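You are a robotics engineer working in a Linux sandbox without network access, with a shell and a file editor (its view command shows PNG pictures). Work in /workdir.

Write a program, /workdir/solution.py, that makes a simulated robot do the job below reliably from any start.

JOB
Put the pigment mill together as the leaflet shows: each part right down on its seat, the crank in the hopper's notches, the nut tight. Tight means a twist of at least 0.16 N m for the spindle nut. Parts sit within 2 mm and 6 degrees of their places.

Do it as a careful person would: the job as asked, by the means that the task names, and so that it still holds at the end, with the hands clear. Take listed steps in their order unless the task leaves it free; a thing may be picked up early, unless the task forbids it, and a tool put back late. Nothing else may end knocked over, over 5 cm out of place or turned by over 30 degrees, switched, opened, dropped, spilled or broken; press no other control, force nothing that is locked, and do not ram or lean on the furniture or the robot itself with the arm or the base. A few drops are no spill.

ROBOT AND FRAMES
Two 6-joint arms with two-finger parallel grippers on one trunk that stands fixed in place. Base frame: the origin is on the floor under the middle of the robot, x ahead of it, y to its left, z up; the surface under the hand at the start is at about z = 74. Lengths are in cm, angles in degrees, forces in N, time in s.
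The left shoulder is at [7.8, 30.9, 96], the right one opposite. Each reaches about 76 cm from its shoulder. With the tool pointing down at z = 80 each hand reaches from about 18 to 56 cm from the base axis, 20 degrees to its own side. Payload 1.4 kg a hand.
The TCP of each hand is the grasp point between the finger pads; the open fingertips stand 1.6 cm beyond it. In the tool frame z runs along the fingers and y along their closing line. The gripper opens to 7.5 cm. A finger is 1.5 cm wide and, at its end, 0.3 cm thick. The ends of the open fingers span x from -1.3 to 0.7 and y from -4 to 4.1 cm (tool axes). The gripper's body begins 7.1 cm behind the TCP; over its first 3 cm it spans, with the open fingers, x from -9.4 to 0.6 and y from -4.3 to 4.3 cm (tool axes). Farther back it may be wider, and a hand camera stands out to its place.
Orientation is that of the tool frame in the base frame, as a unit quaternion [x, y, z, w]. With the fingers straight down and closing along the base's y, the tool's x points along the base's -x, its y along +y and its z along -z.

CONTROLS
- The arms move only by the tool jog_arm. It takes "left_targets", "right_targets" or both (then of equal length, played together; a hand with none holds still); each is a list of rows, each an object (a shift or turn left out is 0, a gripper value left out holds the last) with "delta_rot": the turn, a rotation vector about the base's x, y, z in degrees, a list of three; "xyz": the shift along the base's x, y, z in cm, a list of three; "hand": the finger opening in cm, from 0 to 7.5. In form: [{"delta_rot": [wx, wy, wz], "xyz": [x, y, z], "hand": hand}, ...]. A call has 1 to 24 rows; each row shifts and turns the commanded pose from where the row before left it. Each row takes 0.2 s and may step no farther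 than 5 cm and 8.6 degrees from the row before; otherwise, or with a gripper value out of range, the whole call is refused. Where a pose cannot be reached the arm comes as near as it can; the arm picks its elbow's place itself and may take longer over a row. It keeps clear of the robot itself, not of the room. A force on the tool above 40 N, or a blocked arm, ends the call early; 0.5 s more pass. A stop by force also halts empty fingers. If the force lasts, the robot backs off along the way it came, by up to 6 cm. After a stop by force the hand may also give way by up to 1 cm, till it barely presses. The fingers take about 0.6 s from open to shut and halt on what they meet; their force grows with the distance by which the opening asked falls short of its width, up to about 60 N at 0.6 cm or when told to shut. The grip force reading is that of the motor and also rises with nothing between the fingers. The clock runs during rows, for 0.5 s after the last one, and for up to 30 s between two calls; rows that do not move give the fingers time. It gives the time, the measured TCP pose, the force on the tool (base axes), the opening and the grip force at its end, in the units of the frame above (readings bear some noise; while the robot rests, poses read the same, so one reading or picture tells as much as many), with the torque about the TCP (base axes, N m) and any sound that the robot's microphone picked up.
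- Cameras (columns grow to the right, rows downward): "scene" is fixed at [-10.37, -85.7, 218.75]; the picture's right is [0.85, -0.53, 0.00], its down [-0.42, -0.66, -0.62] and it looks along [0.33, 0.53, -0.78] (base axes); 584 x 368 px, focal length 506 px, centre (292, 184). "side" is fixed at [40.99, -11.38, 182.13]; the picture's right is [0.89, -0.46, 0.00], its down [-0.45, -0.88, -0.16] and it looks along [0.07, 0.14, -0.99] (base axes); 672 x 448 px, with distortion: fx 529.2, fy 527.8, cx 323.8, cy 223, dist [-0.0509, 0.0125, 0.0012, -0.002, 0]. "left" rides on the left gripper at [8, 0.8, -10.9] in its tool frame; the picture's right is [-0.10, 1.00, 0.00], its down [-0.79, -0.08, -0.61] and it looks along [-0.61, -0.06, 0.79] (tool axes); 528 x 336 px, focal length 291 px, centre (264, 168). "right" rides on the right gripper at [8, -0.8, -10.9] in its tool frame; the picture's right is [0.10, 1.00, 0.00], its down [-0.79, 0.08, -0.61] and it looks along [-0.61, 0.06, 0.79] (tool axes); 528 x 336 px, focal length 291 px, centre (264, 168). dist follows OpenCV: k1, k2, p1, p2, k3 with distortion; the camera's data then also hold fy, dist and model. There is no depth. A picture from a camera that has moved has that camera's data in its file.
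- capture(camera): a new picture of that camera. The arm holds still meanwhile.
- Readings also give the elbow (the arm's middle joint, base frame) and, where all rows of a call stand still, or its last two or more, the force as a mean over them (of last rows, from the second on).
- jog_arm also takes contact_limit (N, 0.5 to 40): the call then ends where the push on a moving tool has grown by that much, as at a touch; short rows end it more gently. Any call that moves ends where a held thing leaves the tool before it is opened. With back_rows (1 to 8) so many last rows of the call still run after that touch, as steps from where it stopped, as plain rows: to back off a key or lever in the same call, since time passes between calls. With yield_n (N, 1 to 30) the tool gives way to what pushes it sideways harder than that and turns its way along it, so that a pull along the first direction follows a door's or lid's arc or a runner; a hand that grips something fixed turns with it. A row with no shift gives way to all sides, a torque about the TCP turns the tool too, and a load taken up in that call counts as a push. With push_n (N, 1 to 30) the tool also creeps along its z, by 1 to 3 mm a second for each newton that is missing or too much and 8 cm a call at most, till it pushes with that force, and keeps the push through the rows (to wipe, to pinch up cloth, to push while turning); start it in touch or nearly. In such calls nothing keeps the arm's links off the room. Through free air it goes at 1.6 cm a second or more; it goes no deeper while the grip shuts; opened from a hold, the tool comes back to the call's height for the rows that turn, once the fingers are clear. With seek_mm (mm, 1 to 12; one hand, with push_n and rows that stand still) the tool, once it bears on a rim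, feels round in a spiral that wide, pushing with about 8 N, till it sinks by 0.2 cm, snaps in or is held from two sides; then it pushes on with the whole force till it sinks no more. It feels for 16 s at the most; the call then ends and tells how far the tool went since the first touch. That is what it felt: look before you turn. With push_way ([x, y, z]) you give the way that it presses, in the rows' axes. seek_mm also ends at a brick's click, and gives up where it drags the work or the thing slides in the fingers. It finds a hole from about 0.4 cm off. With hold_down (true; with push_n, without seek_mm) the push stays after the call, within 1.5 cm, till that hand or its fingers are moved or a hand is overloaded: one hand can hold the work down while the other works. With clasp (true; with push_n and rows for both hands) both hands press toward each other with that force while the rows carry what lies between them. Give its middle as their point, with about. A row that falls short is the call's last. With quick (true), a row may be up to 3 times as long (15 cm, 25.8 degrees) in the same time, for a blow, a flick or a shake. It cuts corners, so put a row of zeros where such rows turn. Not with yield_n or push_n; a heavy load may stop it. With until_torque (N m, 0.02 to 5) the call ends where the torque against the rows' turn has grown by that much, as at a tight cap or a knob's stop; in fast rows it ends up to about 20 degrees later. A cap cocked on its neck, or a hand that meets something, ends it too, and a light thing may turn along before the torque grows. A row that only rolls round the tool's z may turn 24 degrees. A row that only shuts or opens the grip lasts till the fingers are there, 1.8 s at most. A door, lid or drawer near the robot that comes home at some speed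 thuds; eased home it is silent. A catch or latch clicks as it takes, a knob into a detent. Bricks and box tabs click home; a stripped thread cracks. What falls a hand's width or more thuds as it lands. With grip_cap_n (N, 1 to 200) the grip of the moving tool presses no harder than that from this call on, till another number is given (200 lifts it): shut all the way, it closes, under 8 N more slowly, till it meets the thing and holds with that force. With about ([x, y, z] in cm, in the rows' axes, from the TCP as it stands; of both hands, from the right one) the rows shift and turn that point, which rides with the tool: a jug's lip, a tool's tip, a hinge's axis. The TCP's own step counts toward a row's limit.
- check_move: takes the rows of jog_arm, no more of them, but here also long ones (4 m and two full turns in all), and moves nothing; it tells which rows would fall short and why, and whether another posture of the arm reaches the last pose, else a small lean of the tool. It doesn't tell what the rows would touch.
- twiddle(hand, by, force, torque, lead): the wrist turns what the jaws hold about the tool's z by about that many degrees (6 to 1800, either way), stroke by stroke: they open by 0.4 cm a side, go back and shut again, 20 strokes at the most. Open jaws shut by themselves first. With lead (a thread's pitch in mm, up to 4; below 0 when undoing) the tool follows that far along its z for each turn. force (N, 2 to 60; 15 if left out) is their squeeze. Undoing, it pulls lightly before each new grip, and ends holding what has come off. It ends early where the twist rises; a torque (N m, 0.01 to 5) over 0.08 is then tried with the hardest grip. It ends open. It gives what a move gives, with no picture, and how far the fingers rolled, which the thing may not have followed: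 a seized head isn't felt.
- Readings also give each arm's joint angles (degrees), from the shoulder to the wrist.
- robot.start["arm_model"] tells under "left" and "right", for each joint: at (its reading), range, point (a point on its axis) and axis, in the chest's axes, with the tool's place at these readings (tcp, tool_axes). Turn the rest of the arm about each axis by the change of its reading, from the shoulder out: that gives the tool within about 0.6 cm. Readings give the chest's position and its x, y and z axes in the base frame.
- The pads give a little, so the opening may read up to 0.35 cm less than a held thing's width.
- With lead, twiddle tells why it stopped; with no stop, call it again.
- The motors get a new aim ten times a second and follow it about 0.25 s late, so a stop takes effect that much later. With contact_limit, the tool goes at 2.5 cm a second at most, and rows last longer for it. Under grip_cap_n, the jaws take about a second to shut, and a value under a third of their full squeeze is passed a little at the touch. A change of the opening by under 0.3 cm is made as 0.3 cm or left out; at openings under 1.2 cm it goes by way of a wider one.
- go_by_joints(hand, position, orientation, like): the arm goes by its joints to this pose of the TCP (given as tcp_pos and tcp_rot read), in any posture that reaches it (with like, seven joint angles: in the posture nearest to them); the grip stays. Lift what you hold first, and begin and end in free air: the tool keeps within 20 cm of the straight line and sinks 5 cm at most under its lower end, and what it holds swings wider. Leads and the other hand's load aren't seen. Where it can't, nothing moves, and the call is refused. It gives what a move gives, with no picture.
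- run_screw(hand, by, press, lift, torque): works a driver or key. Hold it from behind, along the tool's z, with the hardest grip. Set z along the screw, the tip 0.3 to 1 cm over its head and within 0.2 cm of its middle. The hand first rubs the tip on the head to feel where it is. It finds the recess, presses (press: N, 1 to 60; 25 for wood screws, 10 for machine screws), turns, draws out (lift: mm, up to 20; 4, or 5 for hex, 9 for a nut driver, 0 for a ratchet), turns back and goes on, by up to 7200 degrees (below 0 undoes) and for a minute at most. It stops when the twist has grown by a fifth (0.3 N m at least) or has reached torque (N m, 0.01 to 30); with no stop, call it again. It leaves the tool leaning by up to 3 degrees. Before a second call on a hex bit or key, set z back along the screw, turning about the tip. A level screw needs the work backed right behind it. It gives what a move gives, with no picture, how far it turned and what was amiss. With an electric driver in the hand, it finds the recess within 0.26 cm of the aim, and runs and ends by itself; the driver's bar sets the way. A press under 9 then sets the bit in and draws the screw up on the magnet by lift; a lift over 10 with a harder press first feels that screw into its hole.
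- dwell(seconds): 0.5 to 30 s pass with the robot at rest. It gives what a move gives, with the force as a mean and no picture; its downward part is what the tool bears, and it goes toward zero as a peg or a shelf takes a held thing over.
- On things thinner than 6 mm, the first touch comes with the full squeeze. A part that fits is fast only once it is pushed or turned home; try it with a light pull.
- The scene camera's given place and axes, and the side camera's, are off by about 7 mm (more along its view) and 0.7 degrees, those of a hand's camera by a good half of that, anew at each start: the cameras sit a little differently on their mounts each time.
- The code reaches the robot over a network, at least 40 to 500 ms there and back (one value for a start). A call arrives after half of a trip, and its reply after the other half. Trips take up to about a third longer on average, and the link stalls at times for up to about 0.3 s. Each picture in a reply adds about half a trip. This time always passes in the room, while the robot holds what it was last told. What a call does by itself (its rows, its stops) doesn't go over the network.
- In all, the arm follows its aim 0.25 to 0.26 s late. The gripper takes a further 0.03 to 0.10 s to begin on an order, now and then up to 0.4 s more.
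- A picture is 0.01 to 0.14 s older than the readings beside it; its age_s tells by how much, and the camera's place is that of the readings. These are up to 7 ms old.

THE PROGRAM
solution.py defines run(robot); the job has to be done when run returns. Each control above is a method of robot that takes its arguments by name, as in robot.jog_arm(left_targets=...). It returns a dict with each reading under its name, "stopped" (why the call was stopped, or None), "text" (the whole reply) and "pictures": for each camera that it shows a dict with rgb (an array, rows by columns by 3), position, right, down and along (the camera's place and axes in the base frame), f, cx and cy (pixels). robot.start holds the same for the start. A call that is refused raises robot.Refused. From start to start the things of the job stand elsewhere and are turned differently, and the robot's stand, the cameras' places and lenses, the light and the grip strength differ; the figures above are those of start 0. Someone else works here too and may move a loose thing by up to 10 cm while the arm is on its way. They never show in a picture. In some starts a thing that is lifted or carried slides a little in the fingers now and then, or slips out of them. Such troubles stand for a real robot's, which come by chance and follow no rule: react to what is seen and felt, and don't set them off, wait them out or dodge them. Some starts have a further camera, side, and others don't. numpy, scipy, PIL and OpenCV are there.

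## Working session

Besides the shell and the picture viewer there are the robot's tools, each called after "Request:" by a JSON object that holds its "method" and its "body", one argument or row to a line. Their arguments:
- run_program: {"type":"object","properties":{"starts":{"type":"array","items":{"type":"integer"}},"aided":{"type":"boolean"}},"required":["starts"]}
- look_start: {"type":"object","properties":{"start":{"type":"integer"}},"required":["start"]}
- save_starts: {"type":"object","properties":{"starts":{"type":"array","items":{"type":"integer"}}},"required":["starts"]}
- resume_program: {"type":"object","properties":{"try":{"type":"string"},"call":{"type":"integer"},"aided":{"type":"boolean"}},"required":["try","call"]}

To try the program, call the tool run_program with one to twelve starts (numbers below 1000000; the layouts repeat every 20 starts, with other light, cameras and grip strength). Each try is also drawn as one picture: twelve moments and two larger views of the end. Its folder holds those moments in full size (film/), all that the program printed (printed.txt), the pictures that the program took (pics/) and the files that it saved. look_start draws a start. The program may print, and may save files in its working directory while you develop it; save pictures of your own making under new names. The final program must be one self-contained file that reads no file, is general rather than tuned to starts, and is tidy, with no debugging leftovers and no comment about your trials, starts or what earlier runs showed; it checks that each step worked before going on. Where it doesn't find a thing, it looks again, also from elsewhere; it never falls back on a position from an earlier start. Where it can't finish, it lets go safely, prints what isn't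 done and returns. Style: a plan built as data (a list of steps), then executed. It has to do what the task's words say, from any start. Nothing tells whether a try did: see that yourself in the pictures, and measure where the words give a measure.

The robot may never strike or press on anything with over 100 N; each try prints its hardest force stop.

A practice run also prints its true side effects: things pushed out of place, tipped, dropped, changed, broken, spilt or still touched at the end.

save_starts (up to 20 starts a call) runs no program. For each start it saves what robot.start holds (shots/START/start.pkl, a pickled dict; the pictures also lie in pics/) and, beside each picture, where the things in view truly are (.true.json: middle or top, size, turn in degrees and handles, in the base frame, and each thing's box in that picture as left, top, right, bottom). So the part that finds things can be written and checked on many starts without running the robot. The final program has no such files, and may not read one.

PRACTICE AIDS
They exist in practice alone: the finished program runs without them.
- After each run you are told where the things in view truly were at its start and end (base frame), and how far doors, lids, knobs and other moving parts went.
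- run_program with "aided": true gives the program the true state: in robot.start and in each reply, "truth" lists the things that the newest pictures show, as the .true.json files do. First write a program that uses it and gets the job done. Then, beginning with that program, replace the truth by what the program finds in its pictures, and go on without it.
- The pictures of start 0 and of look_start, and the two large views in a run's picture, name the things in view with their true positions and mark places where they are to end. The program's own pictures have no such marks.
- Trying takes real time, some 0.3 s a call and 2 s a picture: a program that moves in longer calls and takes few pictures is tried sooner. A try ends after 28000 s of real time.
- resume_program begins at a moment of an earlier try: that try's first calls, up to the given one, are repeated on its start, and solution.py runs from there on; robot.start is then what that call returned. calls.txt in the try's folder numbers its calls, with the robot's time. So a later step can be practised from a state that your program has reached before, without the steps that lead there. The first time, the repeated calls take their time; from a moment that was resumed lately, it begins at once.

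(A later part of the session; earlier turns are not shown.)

```bash
cd /workdir; ls; ls dev dev/src runs; wc -l dev/src/*; cat dev/mk.sh; cat dev/src/a_geom.py dev/src/b_shapes.py
```

```text
__pycache__
dev
m_left.png
m_right.png
m_scene.png
m_side.png
pics
runs
shots
solution.py
start0
z.png
z2.png
dev:
a2.py
cal0.py
cal1.py
cal2.py
cams0.pkl
cams1.pkl
cams3.pkl
camsall.pkl
colors.py
crop.py
dims.json
dims.py
dims2.json
e1.py
e2.py
e3.py
e4.py
emb.py
fing.py
fitall.py
fr.py
kcal.py
kin.py
lib0.py
load.py
mk.sh
mont.py
mv.py
rz.py
shapes0.py
show.py
show2.py
src
t1.py
t2.py
t3.py
t4.py
vis0.py

dev/src:
a_geom.py
b_shapes.py
c_vision.py
d_world.py
e_motion.py
f_job.py
y_debug.py
y_state.py
z_exp.py

runs:
002_start7
003_start0
004_start0
005_start1
005_start2
006_start0
006_start1
006_start2
006_start3
007_start1
008_start0
009_start0
009_start1
010_start0
011_start0
   103 dev/src/a_geom.py
   213 dev/src/b_shapes.py
   161 dev/src/c_vision.py
   264 dev/src/d_world.py
    91 dev/src/e_motion.py
   327 dev/src/f_job.py
   101 dev/src/y_debug.py
     2 dev/src/y_state.py
    40 dev/src/z_exp.py
  1302 total
#!/bin/bash
# usage: mk.sh files...  -> solution.py
cd /workdir/dev/src; cat "$@" > /workdir/solution.py; cd /workdir; python3 -m py_compile solution.py && wc -l solution.py
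"""Puts the pigment mill together.

Both hand cameras fit the outlines of the parts to their pictures. One Kalman filter holds
the poses of all parts together with the errors of the arms, so every picture also
calibrates the arms. One hand carries a part while the other one watches from the side.
Units: cm, degrees. A part's frame has its origin in the middle of its underside.
"""
import itertools
import math
from dataclasses import dataclass

import cv2
import numpy as np
from scipy.linalg import block_diag
from scipy.ndimage import gaussian_filter1d
from scipy.spatial.transform import Rotation

DEG = math.pi / 180
TABLE_Z = 74.0
GOOD_FIT, GOOD_FIND = 0.35, 0.45        # share of an outline that has to lie on edges
ENOUGH_EDGE = 30                        # samples of an outline in sight


# ---------------------------------------------------------------- geometry

def turn(vector):
    return cv2.Rodrigues(np.asarray(vector, float) * DEG)[0]


def turn_of(R):
    return Rotation.from_matrix(R).as_rotvec() / DEG


def squared_up(R):
    u, _, v = np.linalg.svd(R)
    return u @ v


def pose(p=(0, 0, 0), R=np.eye(3)):
    T = np.eye(4)
    T[:3, :3], T[:3, 3] = R, p
    return T


def twist(x):
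    return pose(x[:3], turn(x[3:]))


def twist_of(T):
    return np.r_[T[:3, 3], turn_of(T[:3, :3])]


def upright(p, yaw=0.0):
    return pose(p, turn((0, 0, yaw)))


def inv(T):
    return pose(-T[:3, :3].T @ T[:3, 3], T[:3, :3].T)


def apply(T, points):
    return np.asarray(points, float) @ T[:3, :3].T + T[:3, 3]


def between(A, B):
    """Shift and turn, in base axes, that lead from pose A to pose B."""
    return np.r_[B[:3, 3] - A[:3, 3], turn_of(B[:3, :3] @ A[:3, :3].T)]


def moved(T, step):
    return pose(T[:3, 3] + step[:3], turn(step[3:]) @ T[:3, :3])


def raised(T, height):
    return pose((0, 0, height)) @ T


def yaw_of(T):
    return math.atan2(T[1, 0] - T[0, 1], T[0, 0] + T[1, 1]) / DEG


def tilt_of(T):
    return math.acos(min(1.0, T[2, 2])) / DEG


def leaning(T):
    """The rotation of a pose without its yaw."""
    return T[:3, :3] @ turn((0, 0, -yaw_of(T)))


def wrap(angle, period=360):
    return (angle + period / 2) % period - period / 2


def norm(v):
    return float(np.linalg.norm(v))


def tool_axes(heading, lean):
    """Fingers that lean from straight down toward the heading; the camera trails behind."""
    return turn((0, 0, heading)) @ turn((0, -lean, 0)) @ np.diag([-1.0, 1.0, -1.0])


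# ---------------------------------------------------------------- shapes
# An edge is an array of samples: a point and its tangent in each row.

SPACING = 0.3


def line(p, q, n=None):
    p, q = np.array(p, float), np.array(q, float)
    n = n or max(2, round(norm(q - p) / SPACING))
    along = (np.arange(n) + 0.8) / (n + 0.6)
    return np.c_[p + np.outer(along, q - p), np.tile((q - p) / norm(q - p), (n, 1))]


def ring(r, z, x=0.0, n=None):
    a = np.linspace(0, 2 * math.pi, n or int(np.clip(20 * r, 12, 72)), endpoint=False)
    return np.c_[x + r * np.cos(a), r * np.sin(a), 0 * a + z, -np.sin(a), np.cos(a), 0 * a]


def corners(half):
    return [(half, half), (-half, half), (-half, -half), (half, -half)]


def square(half, z):
    c = corners(half)
    return np.vstack([line((*c[i - 1], z), (*c[i], z), 6) for i in range(4)])


def posts(half, z0, z1):
    return np.vstack([line((*c, z0), (*c, z1), 3) for c in corners(half)])


class Block:
    def __init__(self, xs, half_y, zs):
        self.xs, self.half_y, self.zs = xs, half_y, zs

    def holds(self, P, grow):
        return ((P[..., 0] > self.xs[0] - grow) & (P[..., 0] < self.xs[1] + grow)
                & (abs(P[..., 1]) < self.half_y + grow)
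                & (P[..., 2] > self.zs[0] - grow) & (P[..., 2] < self.zs[1] + grow))

    def silhouette(self, eye, hollow):
        return []


class Lathe:
    """A round (or square) solid, given by its (radius, height) profile from the bottom up."""

    def __init__(self, *profile, x=0.0, round=True):
        self.r, self.z = np.array(profile, float).T
        self.x, self.round = x, round

    def holds(self, P, grow):
        x, y = abs(P[..., 0] - self.x), abs(P[..., 1])
        r = np.sqrt(x * x + y * y) if self.round else np.maximum(x, y)
        return ((P[..., 2] > self.z[0] - grow) & (P[..., 2] < self.z[-1] + grow)
                & (r < np.interp(P[..., 2], self.z, self.r) + grow))

    def silhouette(self, eye, hollow):
        """The edges where a face turned toward the eye meets one turned away."""
        end = 99 if hollow else 0
        r, z = np.r_[end, self.r, end], np.r_[self.z[0], self.z, self.z[-1]]
        dr, dz = np.diff(r), np.diff(z)
        edges = []
        for i in range(1, len(r) - 1):
            E = ring(r[i], z[i], self.x) if self.round else square(r[i], z[i])
            ray = eye - E[:, :3]
            outward = ray[:, 0] * E[:, 4] - ray[:, 1] * E[:, 3]
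            below, above = (dz[k] * outward - dr[k] * ray[:, 2] for k in (i - 1, i))
            edges.append(E[below * above < 0])
        distance, bearing = math.hypot(eye[0] - self.x, eye[1]), math.atan2(eye[1], eye[0] - self.x)
        for i in range(1, len(r) - 2) if self.round and not hollow else ():
            at_eye = r[i] + dr[i] / dz[i] * (eye[2] - z[i])
            if dz[i] > 0.35 and abs(at_eye) < distance:
                for a in bearing + np.array([1, -1]) * math.acos(at_eye / distance):
                    edges.append(line(*[(self.x + r[k] * math.cos(a), r[k] * math.sin(a), z[k])
                                        for k in (i, i + 1)]))
        return edges


class Fingers:
    """Both fingers in the tool frame, as sections at the heights Z."""
    Z = (-6.2, -5.0, -2.5, -0.6, 0.6, 1.6)
    FAR_X = (-6.7, -5.84, -4.09, -2.58, -1.61, -0.44)
    NEAR_X = (0.47, 0.49, 0.53, 0.56, 0.58, 0.6)
    INNER_Y = (0.25, 0.21, 0.12, 0.05, 0.01, -0.03)
    OUTER_Y = (2.9, 2.52, 1.41, 0.63, 0.46, 0.24)

    def __init__(self, opening):
        self.half = opening / 2

    def holds(self, P, grow):
        x, y, z = P[..., 0], abs(P[..., 1]) - self.half, P[..., 2]
        return ((z > -7.2) & (z < self.Z[-1] + grow) & (y > -grow) & (x < 0.6 + grow)
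                & (x > np.interp(z, self.Z, self.FAR_X) - grow)
                & (y < np.interp(z, self.Z, self.OUTER_Y) + grow))

    def silhouette(self, eye, hollow):
        rims = [(self.NEAR_X, self.OUTER_Y), (self.FAR_X, self.INNER_Y)]
        return [line(*[(x[k], side * (self.half + y[k]), self.Z[k]) for k in (i, i + 1)])
                for side in (1, -1) for x, y in rims for i in range(1, 5)]


class Shape:
    """Solids, less the holes, plus the inserts; creases are edges that show from any side."""

    def __init__(self, solids, holes=(), inserts=(), creases=(), *, middle, radius):
        self.solids, self.holes, self.inserts = list(solids), list(holes), list(inserts)
        self.creases, self.middle, self.radius = list(creases), np.array(middle, float), radius

    def holds(self, P, grow):
        inside = np.any([s.holds(P, grow) for s in self.solids], axis=0)
        for hole in self.holes:
            inside &= ~hole.holds(P, -grow)
        for insert in self.inserts:
            inside |= insert.holds(P, grow)
        return inside

    def outline(self, eye):
        edges = [e for s in self.solids + self.inserts + self.holes
                 for e in s.silhouette(eye, s in self.holes)]
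        E = np.vstack(self.creases + edges)
        E = E[np.any([self.holds(E[:, :3] - (0, 0, sink), 0.08) for sink in (0, 0.08)], axis=0)]
        return E[np.unique(E.round(2), axis=0, return_index=True)[1]]

    def hides(self, P, eye, grow):
        """Which of the points lie behind this shape, seen from the eye."""
        length = np.linalg.norm(eye - P, axis=1)
        ray = (eye - P) / length[:, None]
        nearest = ((self.middle - P) * ray).sum(1)
        half = np.sqrt(np.maximum(self.radius ** 2 + nearest ** 2 - ((self.middle - P) ** 2).sum(1), 0))
        first, last = np.maximum(nearest - half, 0.05), np.minimum(nearest + half, length - 4)
        hit = last > first
        steps = first[hit, None] + (last - first)[hit, None] * np.linspace(0, 1, 70) ** 1.3
        hit[hit] = self.holds(P[hit, None] + ray[hit, None] * steps[..., None], grow).any(1)
        return hit


HAND_BODY = [Block((-9.4, 0.6), 5.5, (-10.1, -7.1)), Block((-6.0, 2.8), 4.5, (-20.0, -10.1)),
             Block((2.8, 10.0), 2.2, (-13.5, -10.1))]


def hand_shape(opening):
    return Shape([Fingers(opening)] + HAND_BODY, middle=(0, 0, -9), radius=13.5)


def hand_points(opening):
    """Points all over a hand, for clearance checks."""
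    fingers = np.vstack(Fingers(opening).silhouette(None, False))[:, :3]
    blocks = [np.mgrid[b.xs[0]:b.xs[1]:9j, -b.half_y:b.half_y:9j, b.zs[0]:b.zs[1]:5j].reshape(3, -1).T
              for b in HAND_BODY]
    return np.vstack([fingers] + blocks)


# ---------------------------------------------------------------- the kit
# Colours are relative to the surface around a part: log brightness, red - green, blue - green.

@dataclass(frozen=True, eq=False)
class Model:
    name: str
    shape: Shape
    symmetry: int                  # the turn after which it looks the same (0: any)
    spots: np.ndarray              # points on its top ...
    colour: tuple                  # ... and their colour
    surround: np.ndarray           # points on the surface around it


MILL = Model(
    "mill base",
    Shape([Lathe((5.75, 0), (5.75, 0.78), (5.56, 0.92), (2.35, 2.0), (2.02, 3.05), (4.97, 4.18), (4.97, 5.37))],
          [Lathe((4.67, 4.64), (4.67, 5.5))],
          [Lathe((0.8, 4), (0.8, 5.58), (0.6, 5.8), round=False), Lathe((0.38, 5.8), (0.38, 13.72), (0.14, 14.12))],
          [ring(4.97, 5.37), ring(4.67, 5.37), ring(4.67, 4.64),
           square(0.8, 4.64), square(0.8, 5.58), posts(0.8, 4.64, 5.58)], middle=(0, 0, 6), radius=8.6),
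    90, ring(3.5, 4.7, n=10), (-0.3, -0.29, 0.64), ring(9.0, 0, n=15))
BEDSTONE = Model(
    "bedstone",
    Shape([Lathe((2.69, 0), (2.79, 0.11), (2.79, 1.89), (2.68, 2.0))],
          [Lathe((0.82, -1), (0.82, 1.87), (0.95, 2.0), (0.95, 2.1), round=False)], [],
          [ring(2.79, 1.89), square(0.82, 1.87)], middle=(0, 0, 1), radius=3.1),
    90, ring(2.0, 2.0, n=10), (-0.2, -0.16, 0.31), ring(4.6, 0, n=15))
RUNNER = Model(
    "runner stone",
    Shape([Lathe((2.69, 0), (2.79, 0.1), (2.79, 2.09), (2.68, 2.22)),
           Lathe((0.9, 2.0), (0.9, 2.85), (0.77, 3.0), round=False)],
          [Lathe((0.39, -1), (0.39, 3.1))], [],
          [ring(2.79, 2.09), square(0.9, 2.22), square(0.9, 2.85), posts(0.9, 2.22, 2.85), ring(0.39, 3.0)],
          middle=(0, 0, 1.2), radius=3.2),
    90, ring(2.0, 2.2, n=10), (0.33, -0.11, 0.14), ring(4.6, 0, n=15))
HOPPER = Model(
    "copper hopper",
    Shape([Lathe((2.62, 0), (2.86, 3.41))],
          [Lathe((2.42, 0.25), (2.69, 3.55)), Block((-9, 9), 0.88, (2.86, 9)), Block((-0.89, 0.89), 0.89, (-1, 2))],
          [], [ring(2.68, 3.41), square(0.89, 0.25)]
          + [line((x, y, 2.86), (x, y, 3.41), 4) for x in (2.63, -2.63) for y in (0.88, -0.88)]
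          + [line((x, -0.7, 2.86), (x, 0.7, 2.86), 5) for x in (2.68, -2.68)], middle=(0, 0, 1.7), radius=3.4),
    180, ring(2.0, 2.4, n=10), (-1.05, 0.6, -0.4), ring(4.8, 0, n=15))
CRANK = Model(
    "crank",
    Shape([Block((-4.78, 7.36), 0.74, (0, 0.74)), Lathe((1.57, 0.13), (1.57, 0.94), (1.4, 1.13), x=-4.78),
           Lathe((0.73, 0.74), (0.87, 2.83), (0.74, 3.75), (0.42, 3.98), x=6.52)],
          [Lathe((0.42, -1), (0.42, 0.9))], [],
          [line((-3.4, y, z), (7.36, y, z), 24) for y in (0.74, -0.74) for z in (0, 0.74)]
          + [line((7.36, -0.74, z), (7.36, 0.74, z), 4) for z in (0, 0.74)]
          + [line((7.36, y, 0), (7.36, y, 0.74), 3) for y in (0.74, -0.74)]
          + [ring(1.57, 0.94, -4.78), ring(0.42, 0.74)], middle=(0.6, 0, 1.5), radius=7.6),
    360, np.vstack([ring(0.9, 1.1, -4.78, 4), line((-3, 0, 0.7), (5.5, 0, 0.7), 6)]), (-0.85, -0.13, 0.32),
    np.vstack([line((-5, y, -0.5), (6, y, -0.5), 7) for y in (3, -3)]))
NUT = Model(
    "spindle nut",
    Shape([Lathe((0.79, 0), (0.79, 0.45), (1.57, 0.55), (1.57, 1.36), (1.5, 1.5))], [Lathe((0.39, -1), (0.39, 1.6))],
          [], [ring(1.5, 1.5), ring(0.39, 1.5)], middle=(0, 0, 0.8), radius=1.9),
    0, ring(1.05, 1.5, n=10), (-0.9, 0.24, -0.54), ring(3.0, 0, n=15))
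```

```bash
cd /workdir; cat dev/src/c_vision.py dev/src/d_world.py
```

```text
# ---------------------------------------------------------------- pictures

@dataclass
class Fit:
    """A shape's pose in the camera, what the edges tell about it, and how well they agree."""
    pose: np.ndarray
    information: np.ndarray = None
    pull: np.ndarray = None
    score: float = 0.0
    samples: int = 0


class Picture:
    LAST_ROW = 268                 # the gripper's rail fills the picture from here down

    def __init__(self, data):
        self.rgb = data["rgb"].astype(np.float32)
        self.f, self.centre = data["f"], np.array([data["cx"], data["cy"]]) - 0.5
        self.height, self.width = self.rgb.shape[:2]
        self.edge_maps = None

    def project(self, P):
        return self.centre + self.f * P[..., :2] / np.maximum(P[..., 2:], 0.5)

    def shows(self, uv):
        return (uv > 3).all(-1) & (uv < (self.width - 4, self.LAST_ROW)).all(-1)

    def sample(self, uv):
        uv = uv.astype(np.float32)
        return cv2.remap(self.rgb, uv[..., 0], uv[..., 1], cv2.INTER_LINEAR, borderMode=cv2.BORDER_REPLICATE)

    def marks(self, T, E):
        """Pixels and normals of edge samples, and how the pixels move with a twist of the shape."""
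        P = apply(T, E[:, :3])
        uv = self.project(P)
        slope = np.concatenate([np.tile(self.f * np.eye(2), (len(P), 1, 1)), (self.centre - uv)[..., None]], 2)
        slope = slope / np.maximum(P[:, 2], 0.5)[:, None, None] @ T[:3, :3]
        tangent = (slope @ E[:, 3:, None])[..., 0]
        normal = tangent[:, ::-1] * (-1, 1) / (np.linalg.norm(tangent, axis=1, keepdims=True) + 1e-9)
        return uv, normal, np.concatenate([slope, np.cross(E[:, None, :3], slope) * DEG], 2)

    def nearest_edges(self, uv, normal, reach):
        """Offset to the best edge along each normal, and a weight for its strength."""
        offsets = np.arange(-2 * reach - 2, 2 * reach + 2.01, 0.5)
        across, along = uv[:, None] + offsets[:, None] * normal[:, None], normal[:, None, ::-1] * (1, -1)
        profile = sum(self.sample(across + k * along) for k in (-1.3, 0, 1.3)) / 3
        rise = 2 * np.linalg.norm(gaussian_filter1d(profile, 1.3, axis=1, order=1), axis=2)
        strength = rise / (rise + 0.08 * (gaussian_filter1d(profile.mean(2), 3, axis=1) + 30))
        peak = np.zeros(rise.shape, bool)
        peak[:, 2:-2] = (rise[:, 2:-2] >= rise[:, 1:-3]) & (rise[:, 2:-2] > rise[:, 3:-1])
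        merit = peak * strength ** 2 * np.exp(-0.5 * (offsets / reach) ** 2)
        i, k = np.arange(len(uv)), merit.argmax(1).clip(1, len(offsets) - 2)
        a, b, c = rise[i, k - 1], rise[i, k], rise[i, k + 1]
        offset = offsets[k] + 0.25 * np.clip((a - c) / np.minimum(a - 2 * b + c, -1e-6), -1, 1)
        return offset, np.clip((strength[i, k] - 0.2) / 0.35, 0, 1) * (merit[i, k] > 0) * self.shows(uv)

    def edge_map(self, uv, normal):
        """How much blurred edge with the given normal there is at the pixels."""
        if self.edge_maps is None:
            smooth = cv2.GaussianBlur(self.rgb, (0, 0), 0.8)
            gx, gy = cv2.Sobel(smooth, -1, 1, 0) / 8, cv2.Sobel(smooth, -1, 0, 1) / 8
            xx, xy, yy = (gx * gx).sum(2), (gx * gy).sum(2), (gy * gy).sum(2)
            rise, angle = np.sqrt(xx + yy), 0.5 * np.arctan2(2 * xy, xx - yy)
            strength = (rise / (rise + 0.06 * (cv2.GaussianBlur(smooth.mean(2), (0, 0), 1.5) + 30))) ** 2
            maps = np.array([strength * (np.cos(angle - k * math.pi / 12) ** 2) ** 6 for k in range(12)])
            self.edge_maps = np.array([cv2.GaussianBlur(m, (0, 0), 2.0) - 0.7 * cv2.GaussianBlur(m, (0, 0), 5.0)
                                       for m in maps])
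        way = np.rint(np.arctan2(normal[:, 1], normal[:, 0]) * 12 / math.pi).astype(int) % 12
        u, v = np.rint(uv[..., 0]).astype(int), np.rint(uv[..., 1]).astype(int)
        return self.edge_maps[way, v.clip(0, self.height - 1), u.clip(0, self.width - 1)] * self.shows(uv)

    def guesses(self, T, E, doubt):
        """Twists, drawn from the doubt about pose T, that bring the edges near ones in the picture."""
        uv, normal, motion = self.marks(T, E[::1 + len(E) // 90])
        blur = np.einsum("nai,ij,naj->n", motion, doubt, motion).mean() ** 0.5
        if blur < 1.0:
            return [np.zeros(6)]
        rng = np.random.default_rng(0)

        def draw(spread, count):
            values, axes = np.linalg.eigh(spread)
            return rng.normal(size=(count, 6)) * np.sqrt(np.maximum(values, 0)) @ axes.T

        def merit(twists):
            return self.edge_map(uv + np.einsum("nai,ki->kna", motion, twists), normal).mean(1)

        def distinct(twists, count):
            twists, chosen = twists[np.argsort(-merit(twists))[:400]], []
            while len(twists) and len(chosen) < count:
                chosen.append(twists[0])
                apart = twists - twists[0]
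                twists = twists[np.einsum("ki,ij,kj->k", apart, metric, apart) > 2.5 ** 2]
            return chosen

        metric = np.einsum("nai,naj->ij", motion, motion) / len(uv)
        near = np.linalg.solve(np.eye(6) + doubt @ metric / 1.5 ** 2, doubt)
        found = distinct(draw(2 * doubt, int(np.clip(150 * blur ** 1.5, 400, 12000))), 10)
        for _ in range(2):
            found = distinct(np.vstack([z + draw(near, 150) for z in found]), 6)
        return [np.zeros(6)] + found[:4]

    def refine(self, T, edges_at, doubt, start, reaches):
        """Robust least squares of the edge offsets, held to pose T by the doubt about it."""
        z = start
        for i, reach in enumerate(reaches):
            if i % 4 == 0:
                E = edges_at(T @ twist(z))
            if len(E) < 8:
                return Fit(T)
            seen = T @ twist(z)
            uv, normal, motion = self.marks(seen, E)
            offset, strength = self.nearest_edges(uv, normal, reach)
            A = (normal[:, None] @ motion)[:, 0]
            weight = strength / (1 + (2 * offset / reach) ** 2) / (0.6 * reach) ** 2
            information, pull = A.T @ (A * weight[:, None]), A.T @ (weight * offset)
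            last, z = z, np.linalg.solve(np.eye(6) + doubt @ information, doubt @ (pull + information @ z))
        agreement = strength * np.exp(-(offset / 0.8) ** 2)
        surprise = last @ np.linalg.solve(doubt + 1e-5 * np.eye(6), last)
        return Fit(seen, information, pull, (agreement.sum() - 0.25 * surprise) / (len(E) + 10), len(E))

    def fit(self, T, edges_at, doubt):
        E = edges_at(T)
        if len(E) < 8:
            return Fit(T)
        tries = [self.refine(T, lambda _: E, doubt, z, (2.5, 2, 1.5, 1.2)) for z in self.guesses(T, E, doubt)]
        best = max(tries, key=lambda fit: fit.score)
        return self.refine(T, edges_at, doubt, twist_of(inv(T) @ best.pose), (1.5, 1.5, 1.2, 1, 1, 1, 1))

    def colour_match(self, model, poses):
        """For poses of a part in the camera: how well its top shows the part's colour (0 to 1)."""
        def colours(points):
            P = np.einsum("kij,nj->kni", poses[:, :3, :3], points[:, :3]) + poses[:, None, :3, 3]
            c = np.log(self.sample(self.project(P)) + 8)
            return np.stack([c.mean(2), c[..., 0] - c[..., 1], c[..., 2] - c[..., 1]], 2)

        contrast = colours(model.spots) - np.median(colours(model.surround), axis=1)[:, None]
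        tolerance = np.array([0.25, 0.08, 0.08]) + np.array([0.35, 0.25, 0.25]) * np.abs(model.colour)
        return np.exp(-0.5 * (((contrast - model.colour) / tolerance) ** 2).sum(2)).mean(1)

    def candidates(self, model, camera, rest):
        """Poses at the height of the pose `rest` where the colours fit the part."""
        uv = np.mgrid[4:self.width - 4:3, 4:self.LAST_ROW:3].reshape(2, -1).T
        rays = np.c_[(uv - self.centre) / self.f, np.ones(len(uv))] @ camera[:3, :3].T
        rays = rays[rays[:, 2] < -0.2]
        places = camera[:3, 3] + rays * ((rest[2, 3] - camera[2, 3]) / rays[:, 2:])
        places = places[np.linalg.norm(places - camera[:3, 3], axis=1) < 55]
        if not len(places):
            return []
        yaws = range(0, 360, 10) if model.symmetry == 360 else [0]
        poses = np.concatenate([np.tile(upright((0, 0, 0), yaw) @ rest, (len(places), 1, 1)) for yaw in yaws])
        poses[:, :3, 3] = np.tile(places, (len(yaws), 1))
        match = np.concatenate([self.colour_match(model, inv(camera) @ T) for T in np.split(poses, len(yaws))])
        found = []
        while match.max() > 0.3 and len(found) < 5:
            found.append(poses[match.argmax()])
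            match[np.linalg.norm(poses[:, :3, 3] - found[-1][:3, 3], axis=1) < 2.5] = 0
        if model.symmetry == 360:
            found += [T @ upright((1.0, 0, 0), 180) for T in found]
        return found


# ---------------------------------------------------------------- what is known of the world

def adjoint(T):
    """Maps a twist in the frame T to one in base axes, about the base's origin."""
    A = np.zeros((6, 6))
    A[:3, :3] = A[3:, 3:] = T[:3, :3]
    A[:3, 3:] = np.cross(T[:3, 3], T[:3, :3], axis=0) * DEG
    return A


def at_point(twists, point):
    """Twists about the base's origin (columns) as shifts of a point and turns."""
    return np.vstack([twists[:3] + np.cross(twists[3:] * DEG, point, axis=0), twists[3:]])


class Frame:
    """A pose relative to a parent frame; six entries of the filter's state are its errors."""

    def __init__(self, world, parent, local, spread):
        self.world, self.parent, self.local = world, parent, local
        self.slots = world.enlist(self, spread)

    def pose(self):
        return self.parent.pose() @ self.local if self.parent else self.local

    def jacobian(self):
        J = self.parent.jacobian() if self.parent else np.zeros((6, len(self.world.doubt)))
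        J[:, self.slots] += adjoint(self.pose())
        return J

    def correct(self, errors):
        self.local = self.local @ twist(errors)

    def loosen(self, spread):
        self.world.doubt[self.slots, self.slots] += np.square(spread)

    def put(self, parent, T, spread):
        """Forget all about this frame: it is near pose T."""
        self.parent, self.local = parent, inv(parent.pose()) @ T
        self.world.doubt[self.slots] = self.world.doubt[:, self.slots] = 0
        self.loosen(spread)

    def hand_over(self, parent, spread):
        """From now on this frame moves with another parent."""
        change = np.eye(len(self.world.doubt))
        change[self.slots] = self.world.sensitivity(self, parent)
        self.world.doubt = change @ self.world.doubt @ change.T
        self.parent, self.local = parent, inv(parent.pose()) @ self.pose()
        self.loosen(spread)


class Part(Frame):
    def __init__(self, world, model):
        super().__init__(world, None, np.eye(4), np.zeros(6))
        self.model, self.name, self.shape, self.known = model, model.name, model.shape, False


class Arm:
    """The tool frame: the pose that the motors report, corrected by errors of the joints."""
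    OFFSET = np.array([1.2, 1.2, 1.2, 3.0, 3.0, 3.0])    # fixed for a run
    PLAY = np.array([0.2, 0.25, 0.25, 0.5, 0.5, 0.5])    # changes with posture and load

    def __init__(self, world, name, start):
        self.world, self.name = world, name
        model, chest = start["arm_model"][name], pose(start["chest position"], np.array(start["chest axes"]).T)
        self.joints = [i for i, axis in enumerate(model["axis"]) if norm(axis) > 0.5]
        self.zero, self.range = (np.array(model[key], float)[self.joints] for key in ("at", "range"))
        self.points = apply(chest, model["point"])[self.joints]
        self.axes = [chest[:3, :3] @ model["axis"][i] / norm(model["axis"][i]) for i in self.joints]
        self.tool = chest @ pose(model["tcp"], squared_up(np.array(model["tool_axes"]).T))
        self.errors = np.zeros(12)
        self.slots = world.enlist(self, np.r_[self.OFFSET, self.PLAY])
        self.angles = self.zero
        self.read(start)
        data = start["pictures"][name]
        lens = pose(data["position"], squared_up(np.array([data["right"], data["down"], data["along"]]).T))
        self.camera = Frame(world, self, inv(self.reported) @ lens, (0.3, 0.3, 0.5, 0.4, 0.4, 0.4))

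    def read(self, reply):
        name = self.name
        angles = np.array(reply[name + "_joint angles"], float)[self.joints]
        travel, self.angles = norm(angles - self.angles), angles
        self.reported = pose(reply[name + "_tcp_pos"], Rotation.from_quat(reply[name + "_tcp_rot"]).as_matrix())
        self.opening = reply[name + "_grip_width"]
        self.force, self.torque = np.array(reply[name + "_wrist_force"]), np.array(reply[name + "_wrist_torque"])
        self.shape, self.cache = hand_shape(self.opening), None
        if travel > 0.15:
            self.forget_play(math.exp(-0.01 - travel / 80))

    def forget_play(self, kept):
        play, doubt = self.slots[6:], self.world.doubt
        doubt[play] *= kept
        doubt[:, play] *= kept
        doubt[play, play] += (1 - kept ** 2) * self.PLAY ** 2
        self.correct(np.r_[np.zeros(6), (kept - 1) * self.errors[6:]])

    def forward(self, angles):
        """The tool's pose at these joint angles, and its twists (about the origin) for each joint."""
        T, points, axes = np.eye(4), [], []
        for point, axis, angle in zip(self.points, self.axes, angles - self.zero):
            points.append(apply(T, point))
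            axes.append(T[:3, :3] @ axis)
            R = turn(axis * angle)
            T = T @ pose(point - R @ point, R)
        return T @ self.tool, np.c_[np.cross(points, axes) * DEG, axes].T

    def solve(self, target, margin=4.0, start=None):
        """Joint readings at which the tool truly has the target pose; None if out of reach."""
        target, errors = target @ inv(self.state()[2]), self.errors[:6] + self.errors[6:]
        limits = self.range + (margin, -margin)
        limits[2, 0] += 3 * margin          # the elbow is never stretched out
        angles, scale = self.angles if start is None else start, np.array([1, 1, 1, 0.3, 0.3, 0.3])
        for _ in range(25):
            T, J = self.forward(angles + errors)
            miss, J = between(T, target) * scale, at_point(J, T[:3, 3]) * scale[:, None]
            if norm(miss) < 0.003:
                return angles
            step = np.linalg.solve(J.T @ J + 1e-4 * np.eye(6), J.T @ miss)
            angles = np.clip(angles + step * min(1, 25 / np.abs(step).max()), *limits.T)
        return None

    def state(self):
        if self.cache is None:
            T, J = self.forward(self.angles + self.errors[:6] + self.errors[6:])
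            rounding = inv(self.forward(self.angles)[0]) @ self.reported
            self.cache = T @ rounding, J, rounding
        return self.cache

    def pose(self):
        return self.state()[0]

    def jacobian(self):
        J = np.zeros((6, len(self.world.doubt)))
        J[:, self.slots] = np.tile(self.state()[1], 2)
        return J

    def correct(self, errors):
        self.errors, self.cache = self.errors + errors, None


class World:
    """An error-state Kalman filter over both arms, their cameras, the board and the parts."""
    MODEL_ERROR = np.diag(np.square([0.015, 0.015, 0.015, 0.15, 0.15, 0.15]))

    def __init__(self, start):
        self.members, self.doubt = [], np.zeros((0, 0))
        self.arms = [Arm(self, name, start) for name in ("left", "right")]
        self.board = Frame(self, None, pose((0, 0, TABLE_Z + 1)), (0, 0, 1.5, 0, 0, 0))
        self.parts = {model.name: Part(self, model) for model in (MILL, BEDSTONE, RUNNER, HOPPER, CRANK, NUT)}

    def read(self, reply):
        for arm in self.arms:
            arm.read(reply)

    def enlist(self, member, spread):
        self.members.append(member)
        self.doubt = block_diag(self.doubt, np.diag(np.square(spread)))
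        return np.arange(len(self.doubt) - len(spread), len(self.doubt))

    def sensitivity(self, frame, other):
        """How the frame's pose relative to the other one, in its own axes, depends on the state."""
        return adjoint(inv(frame.pose())) @ (frame.jacobian() - other.jacobian())

    def doubt_between(self, frame, other):
        H = self.sensitivity(frame, other)
        return H @ self.doubt @ H.T

    def hidden(self, P, eye, but):
        """Which of the points (base frame) lie behind a hand or a known part."""
        hidden = np.zeros(len(P), bool)
        for thing in self.arms + [part for part in self.parts.values() if part.known]:
            if thing is not but:
                back = inv(thing.pose())
                hidden |= thing.shape.hides(apply(back, P), apply(back, eye), 0.12 if thing in self.arms else 0.04)
        return hidden

    def visible_edges(self, thing, camera, picture):
        """A function from the thing's pose in the camera to its edge samples in plain sight."""
        lens = camera.pose()

        def edges_at(T):
            eye = inv(T)[:3, 3]
            E = thing.shape.outline(eye)
            P = apply(T, E[:, :3])
            E = E[picture.shows(picture.project(P)) & (P[:, 2] > 3)]
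            if thing not in self.arms:
                E = E[~thing.shape.hides(E[:, :3], eye, -0.04)]
            return E[~self.hidden(apply(lens @ T, E[:, :3]), lens[:3, 3], thing)]

        return edges_at

    def fit(self, thing, camera, picture, extra=np.zeros(6)):
        return picture.fit(inv(camera.pose()) @ thing.pose(), self.visible_edges(thing, camera, picture),
                           self.doubt_between(thing, camera) + np.diag(np.square(extra)))

    def absorb(self, thing, camera, fit):
        damping = np.linalg.inv(np.eye(6) + fit.information @ self.MODEL_ERROR)
        information, pull, total = damping @ fit.information, damping @ fit.pull, np.zeros(len(self.doubt))
        for _ in range(3):
            H = self.sensitivity(thing, camera)
            gain = self.doubt @ H.T @ np.linalg.inv(np.eye(6) + information @ H @ self.doubt @ H.T)
            miss = twist_of(inv(thing.pose()) @ camera.pose() @ fit.pose)
            step = gain @ (pull + information @ (miss + H @ total)) - total
            total += step
            for member in self.members:
                member.correct(step[member.slots])
        self.doubt -= gain @ information @ H @ self.doubt
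        self.doubt = (self.doubt + self.doubt.T) / 2

    def track(self, thing, camera, picture, slack=None):
        """Corrects the state by the thing's edges. With slack, it may have shifted and turned that much.

        Returns True if it is there, False if it is not, None if the picture cannot tell.
        """
        fit = self.fit(thing, camera, picture)
        if slack is not None and fit.samples >= ENOUGH_EDGE:
            shifted = self.fit(thing, camera, picture, slack)
            if shifted.score > max(fit.score + 0.06, GOOD_FIND):
                thing.loosen(slack)
                fit = shifted
        thing.score = fit.score
        if fit.score > GOOD_FIT:
            self.absorb(thing, camera, fit)
            return True
        return False if fit.samples >= ENOUGH_EDGE else None

    def search(self, part, camera, picture):
        """Looks for a part anywhere on or beside the board. If it is not in the picture, nothing changes."""
        model, before = part.model, (part.parent, part.local, self.doubt.copy())
        on_rests = model is CRANK
        rest = self.board.pose() @ upright((0, 0, 0.5 * on_rests), yaw_of(part.pose()))
        flat = (1.0, 1.0, 0.5, 1.5, 1.5, 8) if on_rests else (0.6, 0.6, 0.02, 0.15, 0.15, 8)

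        def attempt(T, spread):
            part.put(self.board, T, spread)
            fit = self.fit(part, camera, picture)
            return fit.score * picture.colour_match(model, fit.pose[None])[0] ** 0.2, T, spread, fit

        def best_of(tries):
            return max(tries, key=lambda result: result[0], default=(0,))

        def settled(spread):
            best = best_of(attempt(T, spread) for T in candidates)
            if best[0] > 0.2 and model.symmetry:
                yaws = range(-model.symmetry // 2, model.symmetry // 2, 15) if model.symmetry < 360 else [0]
                best = best_of(attempt(best[1] @ upright((0, 0, 0), yaw), spread) for yaw in yaws)
                yaw = yaw_of(inv(best[1]) @ camera.pose() @ best[3].pose)
                best = attempt(best[1] @ upright((0, 0, 0), yaw), spread)
            return best

        candidates = picture.candidates(model, camera.pose(), rest)
        best = settled(flat)
        if best[0] < GOOD_FIND and before[0] is not None:
            best = settled((1.0, 1.0, 0.8, 10, 10, 8))
        part.score = best[0]
        if best[0] < GOOD_FIND:
            part.parent, part.local, self.doubt = before
            return False
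        part.put(self.board, best[1], best[2])
        self.absorb(part, camera, best[3])
        part.known = True
        return True
```

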